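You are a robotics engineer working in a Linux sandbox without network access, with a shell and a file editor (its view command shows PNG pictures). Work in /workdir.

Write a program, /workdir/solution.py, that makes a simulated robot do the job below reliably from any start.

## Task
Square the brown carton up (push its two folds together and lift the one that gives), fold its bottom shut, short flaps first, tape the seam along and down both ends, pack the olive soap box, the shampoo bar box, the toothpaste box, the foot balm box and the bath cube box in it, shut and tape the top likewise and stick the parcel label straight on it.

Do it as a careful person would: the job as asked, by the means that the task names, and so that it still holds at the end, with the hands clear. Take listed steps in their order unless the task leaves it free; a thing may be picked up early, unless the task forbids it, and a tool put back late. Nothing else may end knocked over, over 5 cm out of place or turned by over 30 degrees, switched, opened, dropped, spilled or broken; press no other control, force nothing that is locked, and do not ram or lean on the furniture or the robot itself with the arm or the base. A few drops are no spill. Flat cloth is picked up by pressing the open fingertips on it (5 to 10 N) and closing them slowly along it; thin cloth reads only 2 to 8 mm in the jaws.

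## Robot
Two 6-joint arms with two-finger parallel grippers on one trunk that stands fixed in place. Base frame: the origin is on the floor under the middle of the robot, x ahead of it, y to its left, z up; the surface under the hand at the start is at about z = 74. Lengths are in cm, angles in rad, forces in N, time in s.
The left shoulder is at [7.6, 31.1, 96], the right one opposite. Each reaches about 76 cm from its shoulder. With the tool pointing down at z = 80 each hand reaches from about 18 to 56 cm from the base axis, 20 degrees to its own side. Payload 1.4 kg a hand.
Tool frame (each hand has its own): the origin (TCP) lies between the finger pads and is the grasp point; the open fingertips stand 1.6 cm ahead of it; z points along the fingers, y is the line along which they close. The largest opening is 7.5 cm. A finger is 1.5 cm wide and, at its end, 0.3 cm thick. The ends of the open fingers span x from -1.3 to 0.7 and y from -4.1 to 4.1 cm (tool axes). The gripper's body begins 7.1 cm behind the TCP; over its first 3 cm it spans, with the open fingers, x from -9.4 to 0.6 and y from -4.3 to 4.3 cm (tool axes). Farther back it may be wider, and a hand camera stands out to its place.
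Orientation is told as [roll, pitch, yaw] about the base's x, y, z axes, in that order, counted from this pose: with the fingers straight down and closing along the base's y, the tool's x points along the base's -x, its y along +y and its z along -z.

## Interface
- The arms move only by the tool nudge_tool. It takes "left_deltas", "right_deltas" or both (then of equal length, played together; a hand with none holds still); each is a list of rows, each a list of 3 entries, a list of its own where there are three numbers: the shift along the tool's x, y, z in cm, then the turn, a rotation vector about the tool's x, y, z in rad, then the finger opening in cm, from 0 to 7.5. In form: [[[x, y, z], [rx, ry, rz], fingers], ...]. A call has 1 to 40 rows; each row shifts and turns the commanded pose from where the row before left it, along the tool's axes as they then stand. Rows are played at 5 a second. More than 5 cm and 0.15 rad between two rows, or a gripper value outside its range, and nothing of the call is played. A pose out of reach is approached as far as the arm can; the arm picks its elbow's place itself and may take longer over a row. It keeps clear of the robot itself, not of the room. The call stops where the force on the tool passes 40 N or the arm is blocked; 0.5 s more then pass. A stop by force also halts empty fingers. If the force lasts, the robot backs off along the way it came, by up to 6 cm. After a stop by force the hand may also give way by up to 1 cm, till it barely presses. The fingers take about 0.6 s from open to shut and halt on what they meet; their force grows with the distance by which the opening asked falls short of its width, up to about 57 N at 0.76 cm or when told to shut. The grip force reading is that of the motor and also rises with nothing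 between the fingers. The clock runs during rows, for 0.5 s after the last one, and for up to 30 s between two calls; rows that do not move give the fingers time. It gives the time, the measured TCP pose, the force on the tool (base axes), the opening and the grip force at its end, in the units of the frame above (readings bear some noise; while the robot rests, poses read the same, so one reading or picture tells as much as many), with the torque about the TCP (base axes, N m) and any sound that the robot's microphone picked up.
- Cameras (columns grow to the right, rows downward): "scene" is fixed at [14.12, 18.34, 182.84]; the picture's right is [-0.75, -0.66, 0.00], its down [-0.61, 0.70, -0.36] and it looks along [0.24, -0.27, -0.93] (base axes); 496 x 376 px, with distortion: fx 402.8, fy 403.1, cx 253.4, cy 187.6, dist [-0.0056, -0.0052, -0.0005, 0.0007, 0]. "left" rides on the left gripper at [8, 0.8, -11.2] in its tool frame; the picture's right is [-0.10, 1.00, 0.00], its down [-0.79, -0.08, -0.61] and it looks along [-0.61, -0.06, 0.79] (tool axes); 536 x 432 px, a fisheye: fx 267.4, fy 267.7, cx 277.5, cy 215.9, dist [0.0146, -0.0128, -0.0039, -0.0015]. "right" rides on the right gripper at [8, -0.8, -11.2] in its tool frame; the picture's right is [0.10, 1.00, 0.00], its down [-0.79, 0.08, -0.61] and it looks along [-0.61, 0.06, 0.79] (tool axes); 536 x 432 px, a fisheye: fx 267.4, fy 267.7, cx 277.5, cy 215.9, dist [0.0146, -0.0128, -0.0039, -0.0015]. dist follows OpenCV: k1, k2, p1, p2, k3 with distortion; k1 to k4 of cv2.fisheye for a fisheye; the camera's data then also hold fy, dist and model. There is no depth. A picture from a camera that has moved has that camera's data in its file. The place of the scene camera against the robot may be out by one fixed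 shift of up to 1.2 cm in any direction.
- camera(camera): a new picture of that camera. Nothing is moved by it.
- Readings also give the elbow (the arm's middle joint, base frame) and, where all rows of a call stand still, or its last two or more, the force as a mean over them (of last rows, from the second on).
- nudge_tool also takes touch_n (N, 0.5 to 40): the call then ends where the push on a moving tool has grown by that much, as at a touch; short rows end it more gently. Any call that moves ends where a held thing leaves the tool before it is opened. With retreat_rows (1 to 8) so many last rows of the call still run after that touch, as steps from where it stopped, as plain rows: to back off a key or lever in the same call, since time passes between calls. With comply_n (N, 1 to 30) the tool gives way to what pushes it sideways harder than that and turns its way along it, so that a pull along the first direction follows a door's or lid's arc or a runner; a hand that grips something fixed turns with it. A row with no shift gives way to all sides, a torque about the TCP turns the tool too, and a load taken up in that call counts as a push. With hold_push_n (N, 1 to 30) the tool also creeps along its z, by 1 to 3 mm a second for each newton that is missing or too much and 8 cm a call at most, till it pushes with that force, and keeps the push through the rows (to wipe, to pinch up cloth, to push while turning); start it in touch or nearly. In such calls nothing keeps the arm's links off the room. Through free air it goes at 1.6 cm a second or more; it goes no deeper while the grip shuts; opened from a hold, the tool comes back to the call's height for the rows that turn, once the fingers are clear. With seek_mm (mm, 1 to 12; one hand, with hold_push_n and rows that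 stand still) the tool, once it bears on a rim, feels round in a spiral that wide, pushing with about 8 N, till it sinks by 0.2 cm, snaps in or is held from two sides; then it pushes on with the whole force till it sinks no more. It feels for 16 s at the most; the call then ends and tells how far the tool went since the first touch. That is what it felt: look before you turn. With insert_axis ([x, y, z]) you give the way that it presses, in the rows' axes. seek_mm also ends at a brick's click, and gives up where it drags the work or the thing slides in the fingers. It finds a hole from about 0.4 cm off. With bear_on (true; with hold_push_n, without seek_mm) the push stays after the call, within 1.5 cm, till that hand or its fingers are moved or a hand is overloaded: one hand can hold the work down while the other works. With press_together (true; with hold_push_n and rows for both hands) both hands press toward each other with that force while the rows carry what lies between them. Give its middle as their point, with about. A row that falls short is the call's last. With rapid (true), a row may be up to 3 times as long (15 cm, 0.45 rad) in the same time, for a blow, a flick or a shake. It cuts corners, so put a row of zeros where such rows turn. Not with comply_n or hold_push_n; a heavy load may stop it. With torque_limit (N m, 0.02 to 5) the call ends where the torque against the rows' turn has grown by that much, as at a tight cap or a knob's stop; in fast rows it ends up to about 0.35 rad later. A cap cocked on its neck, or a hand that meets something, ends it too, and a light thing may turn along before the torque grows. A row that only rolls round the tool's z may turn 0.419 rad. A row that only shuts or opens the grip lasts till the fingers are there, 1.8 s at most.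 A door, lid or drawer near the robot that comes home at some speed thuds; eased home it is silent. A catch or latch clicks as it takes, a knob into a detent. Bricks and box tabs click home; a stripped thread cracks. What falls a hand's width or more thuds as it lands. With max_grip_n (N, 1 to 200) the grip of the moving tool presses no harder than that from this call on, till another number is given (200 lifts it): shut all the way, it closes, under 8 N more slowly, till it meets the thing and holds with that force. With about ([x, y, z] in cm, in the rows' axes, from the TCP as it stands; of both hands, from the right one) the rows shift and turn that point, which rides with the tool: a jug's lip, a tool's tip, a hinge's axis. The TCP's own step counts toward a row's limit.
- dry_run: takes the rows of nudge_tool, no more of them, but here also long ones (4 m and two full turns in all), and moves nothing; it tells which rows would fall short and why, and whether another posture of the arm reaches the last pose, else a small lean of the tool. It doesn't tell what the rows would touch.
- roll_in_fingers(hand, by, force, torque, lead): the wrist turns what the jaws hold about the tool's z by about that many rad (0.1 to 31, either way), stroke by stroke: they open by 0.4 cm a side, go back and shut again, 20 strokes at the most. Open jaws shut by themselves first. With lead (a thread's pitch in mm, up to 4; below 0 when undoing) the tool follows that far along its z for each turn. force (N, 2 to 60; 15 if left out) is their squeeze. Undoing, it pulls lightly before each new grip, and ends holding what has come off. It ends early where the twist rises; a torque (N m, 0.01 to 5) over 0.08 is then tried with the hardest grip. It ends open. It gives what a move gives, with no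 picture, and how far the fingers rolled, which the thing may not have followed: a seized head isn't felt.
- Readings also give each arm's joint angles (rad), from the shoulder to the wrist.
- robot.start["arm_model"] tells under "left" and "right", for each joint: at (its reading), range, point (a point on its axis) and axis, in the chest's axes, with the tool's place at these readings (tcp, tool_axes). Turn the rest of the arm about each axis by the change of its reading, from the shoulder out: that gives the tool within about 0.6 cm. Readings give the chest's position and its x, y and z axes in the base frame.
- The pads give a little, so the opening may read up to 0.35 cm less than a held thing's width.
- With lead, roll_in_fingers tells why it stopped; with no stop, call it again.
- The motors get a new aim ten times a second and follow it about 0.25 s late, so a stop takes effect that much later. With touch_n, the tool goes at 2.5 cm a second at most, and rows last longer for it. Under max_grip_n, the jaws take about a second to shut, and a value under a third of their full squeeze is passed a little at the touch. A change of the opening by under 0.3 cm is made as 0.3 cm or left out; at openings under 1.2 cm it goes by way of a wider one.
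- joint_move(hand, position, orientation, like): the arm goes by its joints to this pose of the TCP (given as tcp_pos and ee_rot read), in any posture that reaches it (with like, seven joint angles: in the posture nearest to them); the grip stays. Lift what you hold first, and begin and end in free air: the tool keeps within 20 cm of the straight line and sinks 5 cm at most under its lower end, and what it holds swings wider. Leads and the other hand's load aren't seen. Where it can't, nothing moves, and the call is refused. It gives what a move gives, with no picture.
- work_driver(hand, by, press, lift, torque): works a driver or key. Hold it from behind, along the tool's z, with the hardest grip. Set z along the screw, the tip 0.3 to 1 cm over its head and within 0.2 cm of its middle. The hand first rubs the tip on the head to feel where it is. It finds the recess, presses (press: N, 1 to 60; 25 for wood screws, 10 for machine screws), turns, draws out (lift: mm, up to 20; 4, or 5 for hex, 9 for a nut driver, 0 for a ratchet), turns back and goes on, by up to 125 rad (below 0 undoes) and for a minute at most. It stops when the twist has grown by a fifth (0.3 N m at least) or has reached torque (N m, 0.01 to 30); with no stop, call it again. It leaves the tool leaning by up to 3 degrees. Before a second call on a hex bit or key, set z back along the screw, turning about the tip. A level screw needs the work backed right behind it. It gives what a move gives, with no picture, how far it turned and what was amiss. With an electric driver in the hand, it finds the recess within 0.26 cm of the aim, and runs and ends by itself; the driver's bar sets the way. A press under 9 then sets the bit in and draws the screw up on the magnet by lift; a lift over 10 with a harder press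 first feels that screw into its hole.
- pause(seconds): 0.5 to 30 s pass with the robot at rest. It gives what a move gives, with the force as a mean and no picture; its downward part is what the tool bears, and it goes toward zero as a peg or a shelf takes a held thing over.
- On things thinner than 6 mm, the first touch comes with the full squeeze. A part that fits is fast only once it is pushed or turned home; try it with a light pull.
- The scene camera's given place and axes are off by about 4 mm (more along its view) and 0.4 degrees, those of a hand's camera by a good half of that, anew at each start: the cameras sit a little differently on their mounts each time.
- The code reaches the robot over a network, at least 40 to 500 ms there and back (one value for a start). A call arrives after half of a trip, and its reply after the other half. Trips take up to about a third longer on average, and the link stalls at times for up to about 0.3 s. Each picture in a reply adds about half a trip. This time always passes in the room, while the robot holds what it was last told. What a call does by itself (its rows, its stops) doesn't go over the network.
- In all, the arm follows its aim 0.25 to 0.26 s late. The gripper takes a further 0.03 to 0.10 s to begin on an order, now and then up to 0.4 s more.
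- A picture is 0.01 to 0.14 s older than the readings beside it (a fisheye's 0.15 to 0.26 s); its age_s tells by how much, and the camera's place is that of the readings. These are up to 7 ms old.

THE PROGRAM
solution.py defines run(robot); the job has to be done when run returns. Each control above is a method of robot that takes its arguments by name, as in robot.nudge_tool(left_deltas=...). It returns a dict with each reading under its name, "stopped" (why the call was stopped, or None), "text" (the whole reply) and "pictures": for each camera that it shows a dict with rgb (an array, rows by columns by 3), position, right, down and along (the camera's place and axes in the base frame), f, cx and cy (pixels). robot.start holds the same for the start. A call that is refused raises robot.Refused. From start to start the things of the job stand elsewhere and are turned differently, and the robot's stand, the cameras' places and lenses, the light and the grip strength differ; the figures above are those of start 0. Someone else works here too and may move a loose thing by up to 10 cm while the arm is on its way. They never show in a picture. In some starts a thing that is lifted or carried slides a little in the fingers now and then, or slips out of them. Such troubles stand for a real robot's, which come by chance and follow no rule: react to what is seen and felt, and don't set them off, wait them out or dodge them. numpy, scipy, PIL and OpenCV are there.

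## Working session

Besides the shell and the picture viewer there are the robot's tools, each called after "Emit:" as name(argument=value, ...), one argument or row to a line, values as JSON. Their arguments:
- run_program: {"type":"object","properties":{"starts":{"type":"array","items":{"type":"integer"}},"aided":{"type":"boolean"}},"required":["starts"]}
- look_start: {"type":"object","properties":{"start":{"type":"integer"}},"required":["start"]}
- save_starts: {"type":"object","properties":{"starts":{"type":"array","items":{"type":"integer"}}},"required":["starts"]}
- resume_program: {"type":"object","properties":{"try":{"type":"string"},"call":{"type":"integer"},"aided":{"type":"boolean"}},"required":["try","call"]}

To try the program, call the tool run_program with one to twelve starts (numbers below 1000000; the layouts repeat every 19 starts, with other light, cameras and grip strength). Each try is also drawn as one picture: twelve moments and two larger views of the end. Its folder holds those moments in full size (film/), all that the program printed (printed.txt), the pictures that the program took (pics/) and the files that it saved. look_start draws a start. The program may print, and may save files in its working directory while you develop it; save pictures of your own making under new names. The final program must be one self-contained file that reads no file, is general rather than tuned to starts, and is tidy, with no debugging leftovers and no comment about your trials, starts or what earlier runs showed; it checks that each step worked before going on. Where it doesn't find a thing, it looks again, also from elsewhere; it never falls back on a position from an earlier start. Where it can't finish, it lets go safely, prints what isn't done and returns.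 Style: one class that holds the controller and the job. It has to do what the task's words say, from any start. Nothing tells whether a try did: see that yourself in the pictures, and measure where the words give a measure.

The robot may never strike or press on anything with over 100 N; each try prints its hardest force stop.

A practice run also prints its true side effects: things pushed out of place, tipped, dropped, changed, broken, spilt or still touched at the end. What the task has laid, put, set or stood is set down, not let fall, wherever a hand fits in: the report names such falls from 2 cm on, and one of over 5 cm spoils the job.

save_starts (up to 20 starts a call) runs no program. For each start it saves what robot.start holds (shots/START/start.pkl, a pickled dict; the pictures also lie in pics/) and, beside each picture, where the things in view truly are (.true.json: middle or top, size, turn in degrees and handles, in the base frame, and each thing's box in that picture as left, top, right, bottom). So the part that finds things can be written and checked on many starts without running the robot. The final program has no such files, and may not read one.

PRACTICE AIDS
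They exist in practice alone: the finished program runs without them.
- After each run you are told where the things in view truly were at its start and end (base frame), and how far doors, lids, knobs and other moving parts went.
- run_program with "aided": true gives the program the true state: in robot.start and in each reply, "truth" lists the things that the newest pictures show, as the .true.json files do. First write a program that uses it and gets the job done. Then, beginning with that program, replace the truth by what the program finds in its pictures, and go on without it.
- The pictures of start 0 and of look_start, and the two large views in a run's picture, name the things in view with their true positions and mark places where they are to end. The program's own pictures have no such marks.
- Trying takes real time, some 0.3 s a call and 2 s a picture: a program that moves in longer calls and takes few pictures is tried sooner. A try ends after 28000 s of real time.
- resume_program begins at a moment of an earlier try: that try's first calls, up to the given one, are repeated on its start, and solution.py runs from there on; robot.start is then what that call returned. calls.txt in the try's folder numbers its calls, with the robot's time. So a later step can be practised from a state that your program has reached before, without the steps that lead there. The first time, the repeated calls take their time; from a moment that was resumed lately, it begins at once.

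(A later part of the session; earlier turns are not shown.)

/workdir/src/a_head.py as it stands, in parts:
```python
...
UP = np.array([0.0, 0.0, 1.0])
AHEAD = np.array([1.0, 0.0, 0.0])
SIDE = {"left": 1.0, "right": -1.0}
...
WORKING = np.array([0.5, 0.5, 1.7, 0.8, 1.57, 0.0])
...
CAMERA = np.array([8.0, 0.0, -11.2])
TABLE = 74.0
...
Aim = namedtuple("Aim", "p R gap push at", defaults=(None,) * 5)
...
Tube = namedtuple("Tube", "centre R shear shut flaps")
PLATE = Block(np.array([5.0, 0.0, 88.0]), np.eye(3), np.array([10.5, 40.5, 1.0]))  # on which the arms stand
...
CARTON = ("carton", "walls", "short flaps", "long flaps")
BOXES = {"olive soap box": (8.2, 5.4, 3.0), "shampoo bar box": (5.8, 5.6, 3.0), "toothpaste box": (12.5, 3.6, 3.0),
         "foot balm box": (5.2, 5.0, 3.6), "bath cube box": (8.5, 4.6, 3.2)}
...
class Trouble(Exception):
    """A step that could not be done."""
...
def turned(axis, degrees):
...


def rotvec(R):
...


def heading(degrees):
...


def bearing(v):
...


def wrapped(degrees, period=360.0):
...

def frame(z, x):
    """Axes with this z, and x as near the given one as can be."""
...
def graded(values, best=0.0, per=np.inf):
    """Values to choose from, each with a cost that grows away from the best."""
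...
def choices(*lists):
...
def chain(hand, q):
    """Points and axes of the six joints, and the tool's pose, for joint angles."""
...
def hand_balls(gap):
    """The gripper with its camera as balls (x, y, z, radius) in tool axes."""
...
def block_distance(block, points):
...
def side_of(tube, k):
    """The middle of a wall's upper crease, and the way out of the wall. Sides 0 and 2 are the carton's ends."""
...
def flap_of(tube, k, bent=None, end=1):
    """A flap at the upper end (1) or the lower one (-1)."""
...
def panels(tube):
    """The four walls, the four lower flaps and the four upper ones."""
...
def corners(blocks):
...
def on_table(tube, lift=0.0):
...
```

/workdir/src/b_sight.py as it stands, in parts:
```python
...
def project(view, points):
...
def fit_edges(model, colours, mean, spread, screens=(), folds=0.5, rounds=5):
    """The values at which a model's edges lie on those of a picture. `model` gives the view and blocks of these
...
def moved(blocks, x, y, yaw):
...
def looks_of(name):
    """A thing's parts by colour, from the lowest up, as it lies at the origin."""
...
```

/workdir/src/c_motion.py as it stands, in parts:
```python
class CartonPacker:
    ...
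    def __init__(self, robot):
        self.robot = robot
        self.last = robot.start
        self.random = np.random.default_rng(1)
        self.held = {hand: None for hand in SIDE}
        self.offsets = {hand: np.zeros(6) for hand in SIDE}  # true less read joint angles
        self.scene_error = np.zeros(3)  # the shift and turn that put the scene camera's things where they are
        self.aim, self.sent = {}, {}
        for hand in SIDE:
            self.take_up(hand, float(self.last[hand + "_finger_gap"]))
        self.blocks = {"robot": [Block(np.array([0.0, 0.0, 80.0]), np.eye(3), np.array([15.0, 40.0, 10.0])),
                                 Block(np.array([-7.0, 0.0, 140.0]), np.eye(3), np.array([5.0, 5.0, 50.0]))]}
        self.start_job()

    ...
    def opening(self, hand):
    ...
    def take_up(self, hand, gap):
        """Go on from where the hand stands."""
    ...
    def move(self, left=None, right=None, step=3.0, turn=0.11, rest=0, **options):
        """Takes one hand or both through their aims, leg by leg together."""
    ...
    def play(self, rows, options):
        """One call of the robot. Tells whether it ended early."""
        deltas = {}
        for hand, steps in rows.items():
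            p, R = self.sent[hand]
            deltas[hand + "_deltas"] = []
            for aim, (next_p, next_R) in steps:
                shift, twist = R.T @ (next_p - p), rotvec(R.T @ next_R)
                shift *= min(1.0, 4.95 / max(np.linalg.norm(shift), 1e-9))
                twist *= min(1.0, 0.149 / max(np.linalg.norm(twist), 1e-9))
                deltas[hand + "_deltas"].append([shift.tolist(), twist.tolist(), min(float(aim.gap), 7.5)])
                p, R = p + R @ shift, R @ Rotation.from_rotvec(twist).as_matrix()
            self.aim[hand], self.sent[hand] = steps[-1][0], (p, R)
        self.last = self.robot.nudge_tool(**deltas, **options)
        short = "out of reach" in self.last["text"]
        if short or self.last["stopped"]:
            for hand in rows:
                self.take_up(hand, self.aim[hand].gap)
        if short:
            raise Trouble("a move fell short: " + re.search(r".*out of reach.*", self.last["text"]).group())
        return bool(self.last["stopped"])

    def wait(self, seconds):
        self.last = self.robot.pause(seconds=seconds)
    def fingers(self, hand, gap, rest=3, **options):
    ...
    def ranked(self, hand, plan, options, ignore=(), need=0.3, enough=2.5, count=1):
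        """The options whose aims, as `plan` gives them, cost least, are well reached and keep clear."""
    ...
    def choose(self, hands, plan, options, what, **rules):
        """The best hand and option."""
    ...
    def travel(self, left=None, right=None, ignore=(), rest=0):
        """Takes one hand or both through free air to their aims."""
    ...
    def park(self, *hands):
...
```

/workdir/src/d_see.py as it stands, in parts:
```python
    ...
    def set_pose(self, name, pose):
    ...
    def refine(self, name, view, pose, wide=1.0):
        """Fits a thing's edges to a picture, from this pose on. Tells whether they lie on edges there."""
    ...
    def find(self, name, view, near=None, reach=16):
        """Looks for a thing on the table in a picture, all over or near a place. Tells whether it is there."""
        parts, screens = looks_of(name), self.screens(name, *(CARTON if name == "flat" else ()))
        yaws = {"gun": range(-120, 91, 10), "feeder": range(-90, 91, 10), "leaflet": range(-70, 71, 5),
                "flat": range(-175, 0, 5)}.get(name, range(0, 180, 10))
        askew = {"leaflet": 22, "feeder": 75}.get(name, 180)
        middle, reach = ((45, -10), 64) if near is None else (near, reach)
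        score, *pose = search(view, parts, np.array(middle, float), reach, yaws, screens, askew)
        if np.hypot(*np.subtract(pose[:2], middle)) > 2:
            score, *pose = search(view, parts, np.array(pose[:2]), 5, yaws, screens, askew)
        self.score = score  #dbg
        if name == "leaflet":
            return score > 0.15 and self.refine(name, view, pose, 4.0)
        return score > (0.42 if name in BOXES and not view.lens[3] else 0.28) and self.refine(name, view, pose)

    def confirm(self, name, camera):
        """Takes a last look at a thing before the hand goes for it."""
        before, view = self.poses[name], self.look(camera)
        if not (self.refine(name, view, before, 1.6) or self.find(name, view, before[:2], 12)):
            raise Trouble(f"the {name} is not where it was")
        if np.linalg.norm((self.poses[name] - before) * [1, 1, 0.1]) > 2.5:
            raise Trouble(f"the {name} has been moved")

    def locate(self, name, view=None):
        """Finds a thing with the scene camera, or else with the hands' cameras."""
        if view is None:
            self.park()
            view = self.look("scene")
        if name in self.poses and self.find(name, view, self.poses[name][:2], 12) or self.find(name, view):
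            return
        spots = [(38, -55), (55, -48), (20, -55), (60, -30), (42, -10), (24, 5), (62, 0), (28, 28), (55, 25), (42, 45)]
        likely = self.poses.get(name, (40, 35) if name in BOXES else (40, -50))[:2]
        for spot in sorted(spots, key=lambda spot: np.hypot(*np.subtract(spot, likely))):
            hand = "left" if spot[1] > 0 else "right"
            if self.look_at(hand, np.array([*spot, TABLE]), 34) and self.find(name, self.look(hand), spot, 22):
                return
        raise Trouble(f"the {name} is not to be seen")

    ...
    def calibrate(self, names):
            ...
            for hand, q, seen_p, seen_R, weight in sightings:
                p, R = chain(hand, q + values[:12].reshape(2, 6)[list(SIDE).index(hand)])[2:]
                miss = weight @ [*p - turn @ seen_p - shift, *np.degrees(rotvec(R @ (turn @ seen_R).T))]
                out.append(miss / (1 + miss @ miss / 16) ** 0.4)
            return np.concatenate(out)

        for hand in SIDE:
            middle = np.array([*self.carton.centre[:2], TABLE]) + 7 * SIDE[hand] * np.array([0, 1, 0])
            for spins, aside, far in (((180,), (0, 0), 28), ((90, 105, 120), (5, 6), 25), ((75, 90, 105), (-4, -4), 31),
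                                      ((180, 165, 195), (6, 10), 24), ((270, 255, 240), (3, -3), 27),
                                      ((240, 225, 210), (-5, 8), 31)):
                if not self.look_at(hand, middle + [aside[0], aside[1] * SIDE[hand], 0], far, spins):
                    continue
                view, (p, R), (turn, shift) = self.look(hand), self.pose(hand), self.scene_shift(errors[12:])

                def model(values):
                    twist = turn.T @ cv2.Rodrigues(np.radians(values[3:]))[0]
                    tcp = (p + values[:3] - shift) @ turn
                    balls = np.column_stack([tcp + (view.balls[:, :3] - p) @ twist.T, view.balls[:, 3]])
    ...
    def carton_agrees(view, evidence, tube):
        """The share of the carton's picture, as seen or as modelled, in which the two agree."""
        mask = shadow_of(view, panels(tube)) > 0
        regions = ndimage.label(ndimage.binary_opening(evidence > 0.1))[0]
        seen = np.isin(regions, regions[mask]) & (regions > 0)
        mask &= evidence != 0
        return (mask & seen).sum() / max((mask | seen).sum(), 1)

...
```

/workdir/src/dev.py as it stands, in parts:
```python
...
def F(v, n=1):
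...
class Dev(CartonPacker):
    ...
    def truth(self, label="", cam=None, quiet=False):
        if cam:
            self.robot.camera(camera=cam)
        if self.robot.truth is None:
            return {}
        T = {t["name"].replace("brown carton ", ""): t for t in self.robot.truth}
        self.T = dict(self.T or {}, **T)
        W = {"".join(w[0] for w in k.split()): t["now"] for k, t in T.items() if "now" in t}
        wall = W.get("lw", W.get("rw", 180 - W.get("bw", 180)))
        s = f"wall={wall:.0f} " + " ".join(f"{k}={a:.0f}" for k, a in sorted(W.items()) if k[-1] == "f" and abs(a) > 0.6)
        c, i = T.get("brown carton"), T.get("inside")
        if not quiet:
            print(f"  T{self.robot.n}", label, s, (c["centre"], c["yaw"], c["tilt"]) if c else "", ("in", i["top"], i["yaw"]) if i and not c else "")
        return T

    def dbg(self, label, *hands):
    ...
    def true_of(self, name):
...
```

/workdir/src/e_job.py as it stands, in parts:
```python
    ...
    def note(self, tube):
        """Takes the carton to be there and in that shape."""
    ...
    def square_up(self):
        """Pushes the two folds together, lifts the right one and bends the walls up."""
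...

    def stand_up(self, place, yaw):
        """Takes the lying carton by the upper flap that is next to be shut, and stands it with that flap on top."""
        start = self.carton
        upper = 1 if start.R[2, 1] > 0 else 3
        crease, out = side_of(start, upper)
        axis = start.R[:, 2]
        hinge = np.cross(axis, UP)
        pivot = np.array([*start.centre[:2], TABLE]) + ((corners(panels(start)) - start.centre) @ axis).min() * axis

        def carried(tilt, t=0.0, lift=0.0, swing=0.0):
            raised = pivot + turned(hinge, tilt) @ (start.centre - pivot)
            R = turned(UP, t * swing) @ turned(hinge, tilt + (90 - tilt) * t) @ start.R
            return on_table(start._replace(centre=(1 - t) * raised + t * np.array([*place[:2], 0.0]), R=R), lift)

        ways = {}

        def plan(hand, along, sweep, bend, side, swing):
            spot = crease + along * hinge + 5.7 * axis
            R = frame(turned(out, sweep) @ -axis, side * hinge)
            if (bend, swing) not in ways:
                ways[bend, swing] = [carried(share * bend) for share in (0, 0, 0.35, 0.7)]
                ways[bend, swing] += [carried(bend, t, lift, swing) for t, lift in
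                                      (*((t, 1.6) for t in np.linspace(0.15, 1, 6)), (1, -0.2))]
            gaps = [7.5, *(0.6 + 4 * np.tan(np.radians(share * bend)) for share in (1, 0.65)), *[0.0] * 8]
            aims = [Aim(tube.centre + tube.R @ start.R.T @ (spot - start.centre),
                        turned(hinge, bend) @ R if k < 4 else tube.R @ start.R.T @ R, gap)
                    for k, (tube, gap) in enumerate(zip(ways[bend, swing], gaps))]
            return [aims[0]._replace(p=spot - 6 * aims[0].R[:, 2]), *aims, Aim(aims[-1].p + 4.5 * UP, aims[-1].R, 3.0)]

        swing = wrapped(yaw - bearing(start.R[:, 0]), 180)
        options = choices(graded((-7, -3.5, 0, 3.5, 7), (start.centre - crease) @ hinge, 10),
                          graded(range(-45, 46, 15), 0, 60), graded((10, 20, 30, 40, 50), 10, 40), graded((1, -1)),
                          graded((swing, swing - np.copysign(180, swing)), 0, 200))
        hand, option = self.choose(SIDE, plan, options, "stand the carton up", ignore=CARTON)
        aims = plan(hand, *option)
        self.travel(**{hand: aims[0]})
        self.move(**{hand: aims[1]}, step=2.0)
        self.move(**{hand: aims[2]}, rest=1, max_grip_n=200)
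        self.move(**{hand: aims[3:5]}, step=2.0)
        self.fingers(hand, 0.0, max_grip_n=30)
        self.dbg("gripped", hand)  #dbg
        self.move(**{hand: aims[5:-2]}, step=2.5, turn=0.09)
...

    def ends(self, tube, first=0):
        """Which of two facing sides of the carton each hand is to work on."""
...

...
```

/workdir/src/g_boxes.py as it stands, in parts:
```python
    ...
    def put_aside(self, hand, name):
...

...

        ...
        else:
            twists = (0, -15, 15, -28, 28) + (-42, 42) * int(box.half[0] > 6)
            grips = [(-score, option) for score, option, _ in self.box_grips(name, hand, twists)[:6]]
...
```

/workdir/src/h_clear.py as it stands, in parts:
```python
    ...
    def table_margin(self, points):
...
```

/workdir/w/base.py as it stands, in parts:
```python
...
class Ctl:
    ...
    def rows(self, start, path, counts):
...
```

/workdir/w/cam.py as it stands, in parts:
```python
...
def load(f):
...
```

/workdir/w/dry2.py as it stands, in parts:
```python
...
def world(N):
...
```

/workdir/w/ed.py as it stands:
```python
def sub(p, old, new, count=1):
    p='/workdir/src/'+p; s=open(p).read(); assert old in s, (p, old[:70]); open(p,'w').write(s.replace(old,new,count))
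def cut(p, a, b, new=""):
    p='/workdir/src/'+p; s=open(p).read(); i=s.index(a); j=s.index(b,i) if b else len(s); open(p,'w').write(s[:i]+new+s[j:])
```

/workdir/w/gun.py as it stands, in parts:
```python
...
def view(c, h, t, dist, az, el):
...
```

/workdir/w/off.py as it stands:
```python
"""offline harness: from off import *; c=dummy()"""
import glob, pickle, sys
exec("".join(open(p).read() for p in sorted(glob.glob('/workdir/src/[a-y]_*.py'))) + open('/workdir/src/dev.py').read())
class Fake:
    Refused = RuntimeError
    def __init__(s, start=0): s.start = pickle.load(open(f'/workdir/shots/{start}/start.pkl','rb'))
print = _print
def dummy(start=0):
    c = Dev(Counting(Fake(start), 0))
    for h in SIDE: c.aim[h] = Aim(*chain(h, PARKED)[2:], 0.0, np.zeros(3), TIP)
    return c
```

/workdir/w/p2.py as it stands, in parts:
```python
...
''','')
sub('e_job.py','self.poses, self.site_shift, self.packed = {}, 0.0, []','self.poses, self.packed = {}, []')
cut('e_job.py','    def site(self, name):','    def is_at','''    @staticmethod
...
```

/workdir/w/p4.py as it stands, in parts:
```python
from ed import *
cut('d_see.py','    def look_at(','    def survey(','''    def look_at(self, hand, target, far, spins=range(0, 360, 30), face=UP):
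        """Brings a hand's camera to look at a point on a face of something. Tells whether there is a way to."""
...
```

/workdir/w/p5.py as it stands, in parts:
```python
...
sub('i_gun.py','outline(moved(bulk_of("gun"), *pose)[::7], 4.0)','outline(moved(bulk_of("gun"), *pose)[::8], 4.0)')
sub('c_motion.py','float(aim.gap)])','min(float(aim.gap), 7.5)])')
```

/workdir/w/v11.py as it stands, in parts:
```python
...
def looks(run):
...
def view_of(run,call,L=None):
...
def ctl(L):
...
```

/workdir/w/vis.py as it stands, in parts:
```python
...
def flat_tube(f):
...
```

View /workdir/w/m.png

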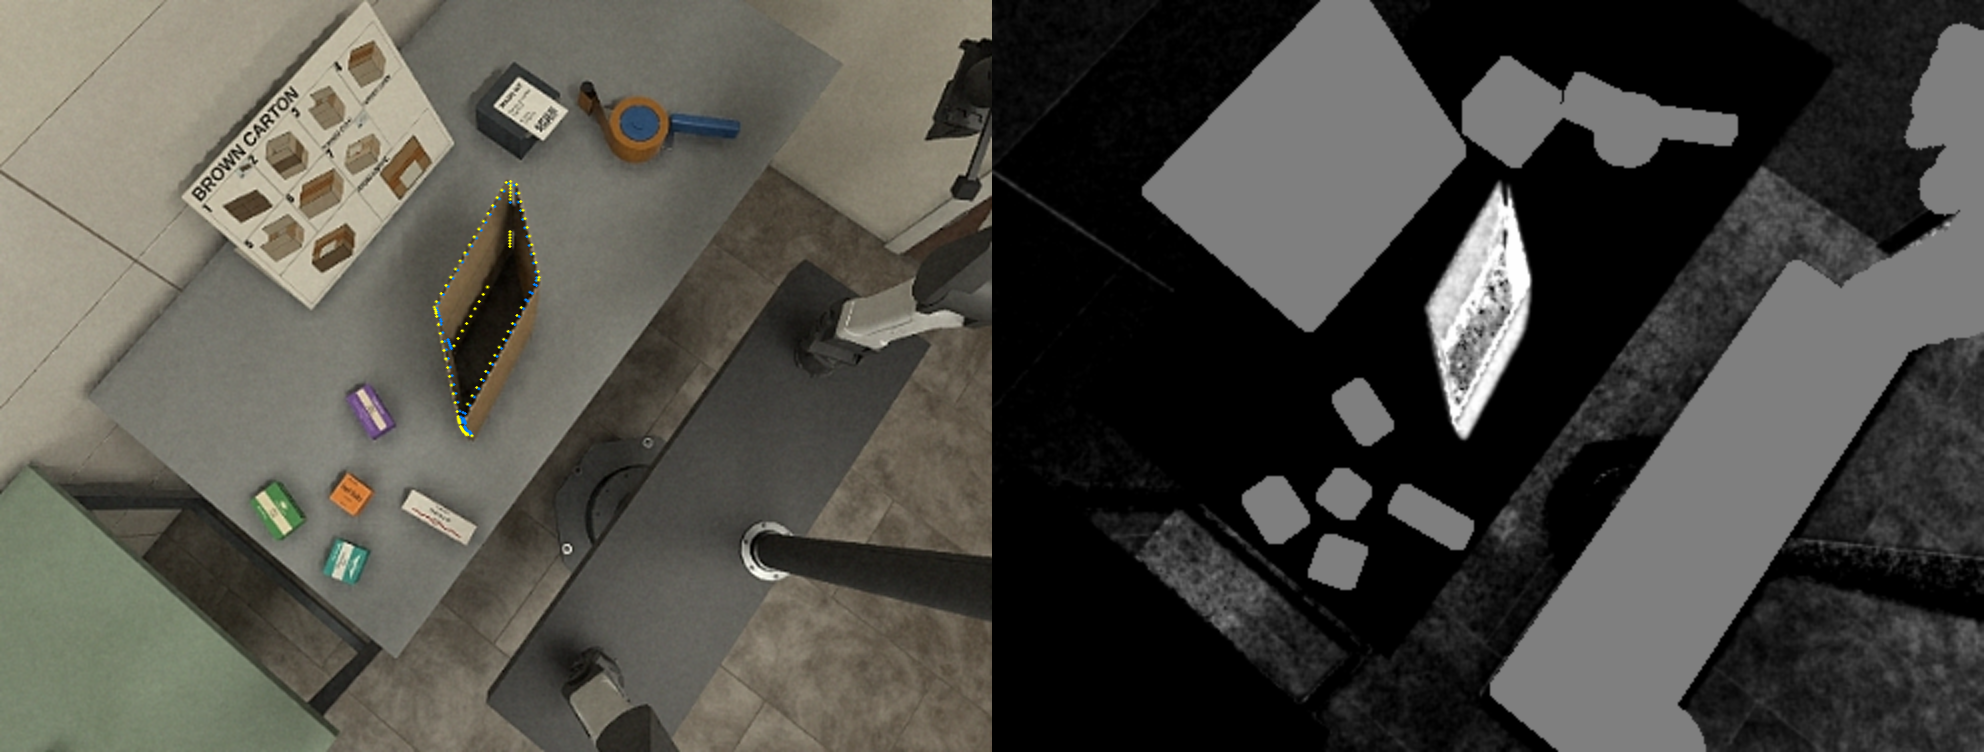

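```bash
cd /workdir/w; cat > p6.py <<'E'
from ed import *
sub('d_see.py','''        mask &= evidence != 0
''','''        hull = cv2.fillConvexPoly(np.uint8(mask), cv2.convexHull(np.int32(project(view, corners(panels(tube))))), 1)
        seen &= mask | (hull == 0)
        mask &= evidence != 0
''')
sub('d_see.py','''        return score > (0.42 if name in BOXES and not view.lens[3] else 0.28) and self.refine(name, view, pose)''',
'''        least = 0.55 if name == "gun" else 0.42 if name in BOXES and not view.lens[3] else 0.28
        return score > least and self.refine(name, view, pose)''')
sub('d_see.py','''        for spot in sorted(spots, key=lambda spot: np.hypot(*np.subtract(spot, likely))):''','''        for spot in sorted([likely, *spots], key=lambda spot: np.hypot(*np.subtract(spot, likely))):''')
sub('d_see.py','(40, 35) if name in BOXES else (40, -50))[:2]','(42, 25) if name in BOXES else (44, -48))[:2]')
E
python3 p6.py; cat > c1.py <<'E'
"""true tool poses from hand looks -> err.pkl"""
from v11 import *
out={}
for run in sys.argv[1:]:
    run=run.replace('_','_start'); Ls=looks(run); T={}; rows=[]
    for n,L in Ls.items():
        for t in L[6] or []: T[t["name"]]=t
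        if L[1]=="scene" or any(L[9].values()): continue
        try: p,v,_=view_of(run,n,Ls)
        except Exception as e: continue
        c=ctl(L); c.robot.truth=list(T.values()); hand=L[1]; parts=[]
        for name in ("gun","feeder",*BOXES):
            t=c.true_of(name)
            if t is not None and (name not in BOXES or abs(T[name]["centre"][2]-74-BOXES[name][2]/2)<0.2): parts+=[(co,b) for co,bs in looks_of(name) for b in moved(bs,*t)]
        f=T.get("brown carton"); W=T.get("brown carton left wall",T.get("brown carton back wall"))
        if f and W and W["now"] in (2,178) and f["tilt"]==0: parts+=[("card",b) for b in panels(flat_tube(f))]
        elif not f and "brown carton inside" in T and W and W["now"] in (2,178):
            i=T["brown carton inside"]; parts+=[("card",b) for b in panels(flat_tube(dict(centre=np.array(i["top"])+4.5*heading(i["yaw"]+90),yaw=i["yaw"])))]
        cols,blocks=zip(*parts); q=L[3][hand]; P,R=chain(hand,q+L[4][hand])[2:]
        def model(x):
            tw=cv2.Rodrigues(np.radians(x[3:]))[0]; tcp=P+x[:3]
            return v._replace(position=tcp+tw@(v.position-P),R=tw@v.R,balls=np.column_stack([tcp+(v.balls[:,:3]-P)@tw.T,v.balls[:,3]])),blocks
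        sp=np.array([1.0]*3+[3.5]*3); fit=fit_edges(model,cols,np.zeros(6),sp,[PLATE],folds=0.3,rounds=8)
        print(run[-3:],n,hand[0],F(fit.values),F(np.sqrt(np.diag(fit.covariance)),2),round(fit.support,2),fit.count) if '-v' in os.environ.get('V','') else 0
        if fit.support>0.7 and fit.count>80: rows.append((hand,n,q,P+fit.values[:3],cv2.Rodrigues(np.radians(fit.values[3:]))[0]@R,fit.covariance,L[4][hand]))
    out[run]=rows; print(run,len(rows))
pickle.dump(out,open('err2.pkl','wb'))
E
python3 c1.py 074_196 074_197 074_199 074_200 074_203 074_207
cat > c2.py <<'E'
from off import *
D=pickle.load(open('err2.pkl','rb'))
def grav(hand,q):
    pts,ax,p,R=chain(hand,q)
    masses=[(1,(pts[1]+pts[2])/2,8),(1,pts[2],6),(2,(pts[2]+pts[3])/2,5),(2,pts[3],4),(3,pts[4],4),(4,pts[4]+3*R[:,2],3),(5,p+R@[-3,0,-9],7)]
    return np.array([sum(np.cross(ax[j],c-pts[j])@(-m*UP) for k,c,m in masses if k>=j) for j in range(6)])/100
runs=list(D); G={(r,x[1]):grav(x[0],x[2]) for r in runs for x in D[r]}
def res(v,sag,mount,detail=False):
    out=[v[:12*len(runs)]/0.06,v[12*len(runs):24*len(runs)]/np.tile([.2,.2,.2,.3,.3,.3],2*len(runs))]; k=v[-5:]*sag; out.append(v[-5:]/0.05); det=[]
    for i,r in enumerate(runs):
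        for hand,n,q,P,R,C,_ in D[r]:
            h=list(SIDE).index(hand); o=v[12*i+6*h:][:6]; m=v[12*len(runs)+12*i+6*h:][:6]*mount
            p,Rm=chain(hand,q+o+np.r_[0,k]*G[r,n])[2:]
            tw=cv2.Rodrigues(np.radians(m[3:]))[0]; p=p+Rm@(m[:3]+CAMERA-tw@CAMERA); Rm=Rm@tw
            e=np.r_[p-P,np.degrees(rotvec(Rm@R.T))]; W=np.linalg.inv(np.linalg.cholesky(C+np.diag([.08]*3+[.15]*3)**2)); w=W@e
            out.append(w/(1+w@w/25)**.4); det.append((r[-3:],n,hand[0],e,np.linalg.norm(w)))
    return det if detail else np.concatenate(out)
for sag,mount in ((0,0),(1,0),(0,1),(1,1)):
    s=least_squares(res,np.zeros(24*len(runs)+5),args=(sag,mount),max_nfev=6); d=res(s.x,sag,mount,True)
    print(sag,mount,round(s.cost),"median miss",F(np.median([x[4] for x in d]),2),"k deg/Nm",F(np.degrees(s.x[-5:]),2),"rms",F(np.sqrt(np.median([x[3]**2 for x in d],0)),2))
    if sag and mount:
        for i,r in enumerate(runs): print(r[-3:],F(np.degrees(s.x[12*i:12*i+12])),F(s.x[12*len(runs)+12*i:][:12]))
print(F(grav("left",WORKING)))
E
python3 c2.py
```

```text
074_start196 16
074_start197 16
074_start199 39
074_start200 17
074_start203 15
074_start207 36
0 0 1610 median miss (7.24) k deg/Nm (0.00 0.00 0.00 0.00 0.00) rms (0.30 0.29 0.19 0.30 0.25 0.18)
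1 0 1534 median miss (7.19) k deg/Nm (0.00 0.07 0.24 3.16 3.45) rms (0.29 0.27 0.21 0.29 0.27 0.16)
0 1 1616 median miss (7.88) k deg/Nm (0.00 0.00 0.00 0.00 0.00) rms (0.24 0.27 0.16 0.35 0.31 0.26)
1 1 1443 median miss (6.23) k deg/Nm (0.01 0.10 0.09 2.04 3.00) rms (0.20 0.24 0.18 0.27 0.27 0.19)
196 (-0.3 1.0 -2.2 2.2 0.3 0.7 0.4 -1.1 1.5 -2.9 0.9 0.1) (-0.1 0.1 0.0 -0.0 0.0 -0.0 0.1 0.1 -0.1 -0.0 0.0 -0.0)
197 (-1.9 3.2 -3.1 4.1 1.0 -2.8 -0.7 1.2 -1.1 0.1 -0.8 0.6) (-0.1 0.2 0.0 -0.0 -0.0 -0.0 -0.3 0.0 0.1 -0.0 -0.1 -0.0)
199 (-1.1 2.8 -3.5 4.5 -0.5 -2.5 1.2 -0.6 0.4 -1.5 2.2 -1.0) (-0.2 0.2 0.1 -0.0 0.0 -0.1 -0.4 -0.1 0.0 -0.0 -0.1 0.0)
200 (-0.6 -1.0 -3.1 1.0 -1.0 -0.8 -0.7 0.9 -1.8 1.9 -1.7 -1.4) (0.1 -0.0 0.0 0.0 0.0 0.0 -0.2 0.0 0.1 -0.0 0.1 -0.0)
203 (1.9 -4.7 7.4 -9.2 0.8 2.7 -0.1 2.3 -4.4 5.2 -1.1 2.4) (0.0 -0.1 0.0 0.0 -0.0 0.0 -0.1 0.1 0.1 -0.0 -0.0 -0.0)
207 (0.9 -2.2 1.6 -3.0 0.9 1.9 1.0 -0.5 0.5 -1.4 1.7 -1.3) (0.1 -0.2 -0.1 -0.0 -0.1 0.0 -0.2 0.1 0.0 -0.0 0.0 -0.0)
(0.0 9.1 4.9 0.1 0.0 -0.0)
```

```bash
cd /workdir/w; cat > p7.py <<'E'
from ed import *
cut('e_job.py','    def stand_up(','    def ends(','''    def stand_up(self, place, yaw):
        """Takes the lying carton by the upper flap that is next to be shut, and stands it with that flap on top."""
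        start, sag, ways = self.carton, 7.0, {}
        upper = 1 if start.R[2, 1] > 0 else 3
        axis = start.R[:, 2]
        hinge = np.cross(axis, UP)
        pivot = np.array([*start.centre[:2], TABLE]) + ((corners(panels(start)) - start.centre) @ axis).min() * axis

        def carried(tilt, t=0.0, lift=0.0, swing=0.0, goal=place):
            raised = pivot + turned(hinge, tilt) @ (start.centre - pivot)
            R = turned(UP, t * swing) @ turned(hinge, tilt + (90 - tilt) * t) @ start.R
            return on_table(start._replace(centre=(1 - t) * raised + t * np.array([*goal, 0.0]), R=R), lift)

        def way(bend, swing, goal):
            stages = [(carried(share * (bend - sag)), share * sag) for share in (0, 0, 0.33, 0.67, 1)]
            stages += [(carried(bend - sag, t, lift, swing, goal), bent) for t, lift, bent in
                       ((0, 2.5, sag), *((t, 3.2, sag) for t in (0.2, 0.4, 0.6, 0.8)), (1, 2.2, sag), (1, 0, 2))]
            return [(side_of(tube, upper)[0], flap_of(tube, upper, -bent).R) for tube, bent in stages]

        def plan(hand, along, sweep, bend, side, swing, goal):
            if (bend, swing, goal) not in ways:
                ways[bend, swing, goal] = way(bend, swing, goal)
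            stages = ways[bend, swing, goal]
            gaps = [7.5, *(0.8 + 4.3 * np.sin(np.radians(share * bend)) for share in (1, 0.9, 0.55, 0.2)), *[0.0] * 7]
            aims = [Aim(crease + R @ [0, along, 5.3 + 0.1 * min(k, 4)],
                        stages[max(k, 4)][1] @ turned(AHEAD, sweep) @ frame(-UP, [0, side, 0]), gap)
                    for k, ((crease, R), gap) in enumerate(zip(stages, gaps))]
            return [aims[0]._replace(p=aims[0].p - 6 * aims[0].R[:, 2]), *aims, Aim(aims[-1].p + 4.5 * UP, aims[-1].R, 4.0)]

        swing = wrapped(yaw - bearing(start.R[:, 0]), 180)
        middle = (start.centre - side_of(start, upper)[0]) @ flap_of(start, upper).R[:, 1]
        goals = [(np.hypot(x, y) / 20, tuple(np.add(place, (x, y)))) for x, y in ((0, 0), (-3, 3), (-3, -3))
                 if not x or self.table_margin([np.add(place, (x, y))]) > 10]
        options = choices(graded((-7, -3.5, 0, 3.5, 7), middle, 8), graded(range(-45, 46, 15), 0, 90),
                          graded((10, 20, 30, 40, 50), 10, 20), graded((1, -1)),
                          graded((swing, swing / 2, swing - np.copysign(180, swing)), swing, 100), goals)
        hand, option = self.choose(SIDE, plan, options, "stand the carton up", ignore=CARTON)
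        aims = plan(hand, *option)
        self.travel(**{hand: aims[0]})
        self.move(**{hand: aims[1]}, step=2.0)
        self.move(**{hand: aims[2]}, rest=1, max_grip_n=200)
        self.move(**{hand: aims[3:6]}, step=1.5)
        self.fingers(hand, 0.0, max_grip_n=40)
        self.dbg("gripped", hand)  #dbg
        if self.opening(hand) < 0.12:
            raise Trouble("the carton's flap is not in the fingers")
        self.carrying[hand] = "carton", None
        self.move(**{hand: aims[6:-2]}, step=2.5, turn=0.09)
        self.dbg("turned", hand)  #dbg
        self.carrying[hand] = None
        self.move(**{hand: aims[-2]}, step=0.8)
        self.dbg("down", hand)  #dbg
        self.fingers(hand, 4.0)
        self.move(**{hand: aims[-1]}, step=2.0)
        self.note(carried(0, 1, 0, *option[-2:]))

''')
sub('c_motion.py','''        return bool(self.last["stopped"])
''','''        for hand in rows:
            if self.carrying[hand] and f"({hand} hand): the held thing left" in (self.last["stopped"] or ""):
                name, self.held[hand], self.carrying[hand] = self.carrying[hand][0], None, None
                self.take_up(hand, self.aim[hand].gap)
                raise Trouble(f"the {name} has slipped out of the fingers")
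        return bool(self.last["stopped"])
''')
sub('c_motion.py','np.array([15.0, 40.0, 10.0])','np.array([16.0, 40.0, 10.0])')
sub('d_see.py','[1, 1, 0.1]) > 2.5','[1, 1, 0.1]) > 4')
sub('d_see.py','''            for spins, aside, far in (((180,), (0, 0), 28), ((90, 105, 120), (5, 6), 25), ((75, 90, 105), (-4, -4), 31),
                                      ((180, 165, 195), (6, 10), 24), ((270, 255, 240), (3, -3), 27),
                                      ((240, 225, 210), (-5, 8), 31)):''','''            for spins, aside, far in (((180,), (0, 0), 28), ((90, 105, 120), (5, 6), 25), ((75, 90, 105), (-4, -4), 31),
                                      ((180, 165, 195), (6, 10), 24), ((270, 255, 240), (3, -3), 27),
                                      ((240, 225, 210), (-5, 8), 31), ((180, 150, 210), (12, 22 + 8 * SIDE[hand]), 32)):''')
sub('g_boxes.py','twists = (0, -15, 15, -28, 28) + (-42, 42) * int(box.half[0] > 6)','twists = (0, -15, 15) + (-24, 24) * int(box.half[1] < 2)')
E
python3 p7.py; cat > s22.py <<'E'
from dry2 import *
c=world(17); c.park()
for b in (*BOXES,"feeder","gun","leaflet"): del c.blocks[b]
class Got(Exception): pass
def ch(hands,plan,options,what,**r):
    f=[(round(float(s),1),h[0],o[2],o[1]) for h in hands for s,o,_ in c.ranked(h,plan,options,**r)]; raise Got(f)
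c.choose=ch
for yaw in eval(sys.argv[1]):
  for x in (42,45,48):
    for y in (-14,-4):
        u=heading(yaw); c.note(on_table(Tube(np.array([x,y,0.])-2.2*u,np.column_stack([u,UP,np.cross(u,UP)]),44.,False,(0,0,0,0))))
        try: c.stand_up(np.array([41.,-4]),-78)
        except Got as g: sys.stdout.write(f"{yaw} {x} {y} {g}\n")
E
(python3 s22.py "(-105,-90)" > /tmp/a.txt &  python3 s22.py "(-75,-120)" > /tmp/b.txt; wait); cat /tmp/a.txt /tmp/b.txt
```

```text
-105 42 -14 [(-2.0, 'l', 30, -45), (-3.2, 'r', 50, 45)]
-105 42 -4 [(-2.5, 'l', 40, -45), (-3.0, 'r', 50, 45)]
-105 45 -14 [(-1.7, 'l', 30, -45), (-2.9, 'r', 40, 45)]
-105 45 -4 [(-2.0, 'l', 30, -30), (-2.5, 'r', 30, 45)]
-105 48 -14 [(-1.7, 'l', 30, -45), (-2.5, 'r', 30, 45)]
-105 48 -4 [(-1.7, 'l', 30, -45), (-2.0, 'r', 30, 45)]
-90 42 -14 [(-2.7, 'l', 50, -45), (-3.1, 'r', 40, 45)]
-90 42 -4 [(-2.7, 'l', 50, -45), (-3.2, 'r', 40, 30)]
-90 45 -14 [(-2.0, 'l', 30, -45), (-2.7, 'r', 40, 45)]
-90 45 -4 [(-2.2, 'l', 40, -45), (-2.7, 'r', 30, 30)]
-90 48 -14 [(-1.7, 'l', 30, -45), (-2.2, 'r', 30, 45)]
-90 48 -4 [(-1.7, 'l', 30, -45), (-2.1, 'r', 30, 45)]
-75 42 -14 [(-3.1, 'l', 50, -45), (-2.0, 'r', 30, 45)]
-75 42 -4 [(-3.1, 'l', 50, -45), (-2.4, 'r', 30, 45)]
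-75 45 -14 [(-2.2, 'l', 40, -45), (-2.0, 'r', 30, 45)]
-75 45 -4 [(-2.2, 'l', 40, -45), (-2.0, 'r', 30, 45)]
-75 48 -14 [(-1.9, 'l', 30, -30), (-1.5, 'r', 20, 45)]
-75 48 -4 [(-1.9, 'l', 30, -30), (-1.8, 'r', 20, 45)]
-120 42 -14 [(-1.7, 'l', 30, -45), (-2.4, 'r', 40, 45)]
-120 42 -4 [(-1.7, 'l', 30, -45), (-2.4, 'r', 40, 45)]
-120 45 -14 [(-1.2, 'l', 20, -45), (-2.3, 'r', 30, 30)]
-120 45 -4 [(-1.2, 'l', 20, -45), (-2.3, 'r', 30, 30)]
-120 48 -14 [(-1.2, 'l', 20, -45), (-1.9, 'r', 30, 45)]
-120 48 -4 [(-1.2, 'l', 20, -45), (-1.9, 'r', 30, 45)]
```

```bash
cd /workdir/w; cat > p8.py <<'E'
from ed import *
sub('e_job.py','''        options = choices(graded((-7, -3.5, 0, 3.5, 7), middle, 8), graded(range(-45, 46, 15), 0, 90),
                          graded((10, 20, 30, 40, 50), 10, 20), graded((1, -1)),
                          graded((swing, swing / 2, swing - np.copysign(180, swing)), swing, 100), goals)
        hand, option = self.choose(SIDE, plan, options, "stand the carton up", ignore=CARTON)
''','''        grips = [(cost, grip) for cost, grip in
                 choices(graded((-7, -3.5, 0, 3.5, 7), middle, 8), graded(range(-60, 61, 15), 0, 120),
                         graded((10, 20, 30, 40, 50), 10, 20), graded((1, -1))) if body_clears(*grip)]
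        options = choices(grips, graded((swing, swing / 2, swing - np.copysign(180, swing)), swing, 100), goals)
        hand, option = self.choose(SIDE, plan, options, "stand the carton up", ignore=CARTON)
''')
sub('e_job.py','''        def plan(hand, along, sweep, bend, side, swing, goal):
''','''        def body_clears(along, sweep, bend, side):
            flap, balls = flap_of(start, upper), hand_balls(3.0)
            balls = balls[balls[:, 2] < -6]
            R = flap.R @ turned(AHEAD, sweep) @ frame(-UP, [0, side, 0])
            centres = flap.centre + flap.R @ [0, along, 1.4] + balls[:, :3] @ np.array([R.T, (turned(hinge, bend) @ R).T])
            return min((block_distance(block, centres) - balls[:, 3]).min() for block in panels(start)[8:]) > 0.2

        def plan(hand, grip, swing, goal):
            along, sweep, bend, side = grip
''')
E
python3 p8.py; cat > s22.py <<'E'
from dry2 import *
c=world(17); c.park()
for b in (*BOXES,"feeder","gun","leaflet"): del c.blocks[b]
class Got(Exception): pass
def ch(hands,plan,options,what,**r):
    f=[(round(float(s),1),h[0],*o[0]) for h in hands for s,o,_ in c.ranked(h,plan,options[:2500],**r)]; raise Got(max(f) if f else None)
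c.choose=ch
for yaw in eval(sys.argv[1]):
  for x in (41,44,47):
    line=f"{yaw} {x}:"
    for y in (-14,-8,-2):
        c.set_pose("flat",(x,y,yaw)); c.park()
        try: c.square_up()
        except Trouble as e:
            if "not open" not in str(e): line+=f" | {y} nopop {str(e)[4]}"; continue
        u=heading(yaw); c.note(on_table(Tube(np.array([x,y,0.])-2.2*u,np.column_stack([u,UP,np.cross(u,UP)]),44.,False,(0,0,0,0)))); c.park()
        try: c.stand_up(np.array([41.,-4]),-78)
        except Got as g: line+=f" | {y} {g}"
    sys.stdout.write(line+"\n")
E
export OMP_NUM_THREADS=1; (python3 s22.py "(-110,-100,-90)" > /tmp/a.txt &  python3 s22.py "(-80,-70)" > /tmp/b.txt; wait); cat /tmp/a.txt /tmp/b.txt
```

```text
-110 41: | -14 (-1.7, 'l', 7, -60, 30, 1) | -8 (-1.8, 'l', 7, -60, 30, 1) | -2 (-2.0, 'l', 7, -60, 30, 1)
-110 44: | -14 nopop l | -8 nopop l | -2 nopop l
-110 47: | -14 nopop l | -8 nopop l | -2 nopop l
-100 41: | -14 (-2.2, 'l', 7, -60, 40, 1) | -8 (-2.4, 'l', 7, -60, 40, 1) | -2 (-2.6, 'l', 7, -45, 50, 1)
-100 44: | -14 (-1.5, 'l', 7, -45, 30, 1) | -8 (-1.8, 'l', 7, -45, 30, 1) | -2 (-2.4, 'l', 7, -45, 40, 1)
-100 47: | -14 (-1.5, 'l', 7, -45, 30, 1) | -8 (-1.5, 'l', 7, -45, 30, 1) | -2 (-1.8, 'l', 7, -60, 30, 1)
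-90 41: | -14 (-2.9, 'l', 7, -45, 50, 1) | -8 (-2.9, 'l', 7, -45, 50, 1) | -2 (-3.0, 'l', 7, -45, 50, 1)
-90 44: | -14 (-2.0, 'l', 7, -45, 40, 1) | -8 (-2.0, 'l', 7, -45, 40, 1) | -2 (-2.3, 'l', 7, -45, 40, 1)
-90 47: | -14 (-1.5, 'l', 7, -45, 30, 1) | -8 (-1.5, 'l', 7, -45, 30, 1) | -2 (-1.9, 'l', 3.5, -45, 30, 1)
-80 41: | -14 (-3.3, 'l', 7, -45, 50, 1) | -8 (-3.3, 'l', 7, -45, 50, 1) | -2 (-3.3, 'l', 7, -45, 50, 1)
-80 44: | -14 (-2.3, 'l', 3.5, -60, 40, 1) | -8 (-2.3, 'l', 3.5, -60, 40, 1) | -2 (-2.4, 'l', 7, -45, 40, 1)
-80 47: | -14 nopop r | -8 nopop r | -2 nopop r
-70 41: | -14 nopop r | -8 nopop r | -2 (-3.2, 'l', 3.5, -45, 50, 1)
-70 44: | -14 nopop r | -8 nopop r | -2 nopop r
-70 47: | -14 nopop r | -8 nopop r | -2 nopop r
```

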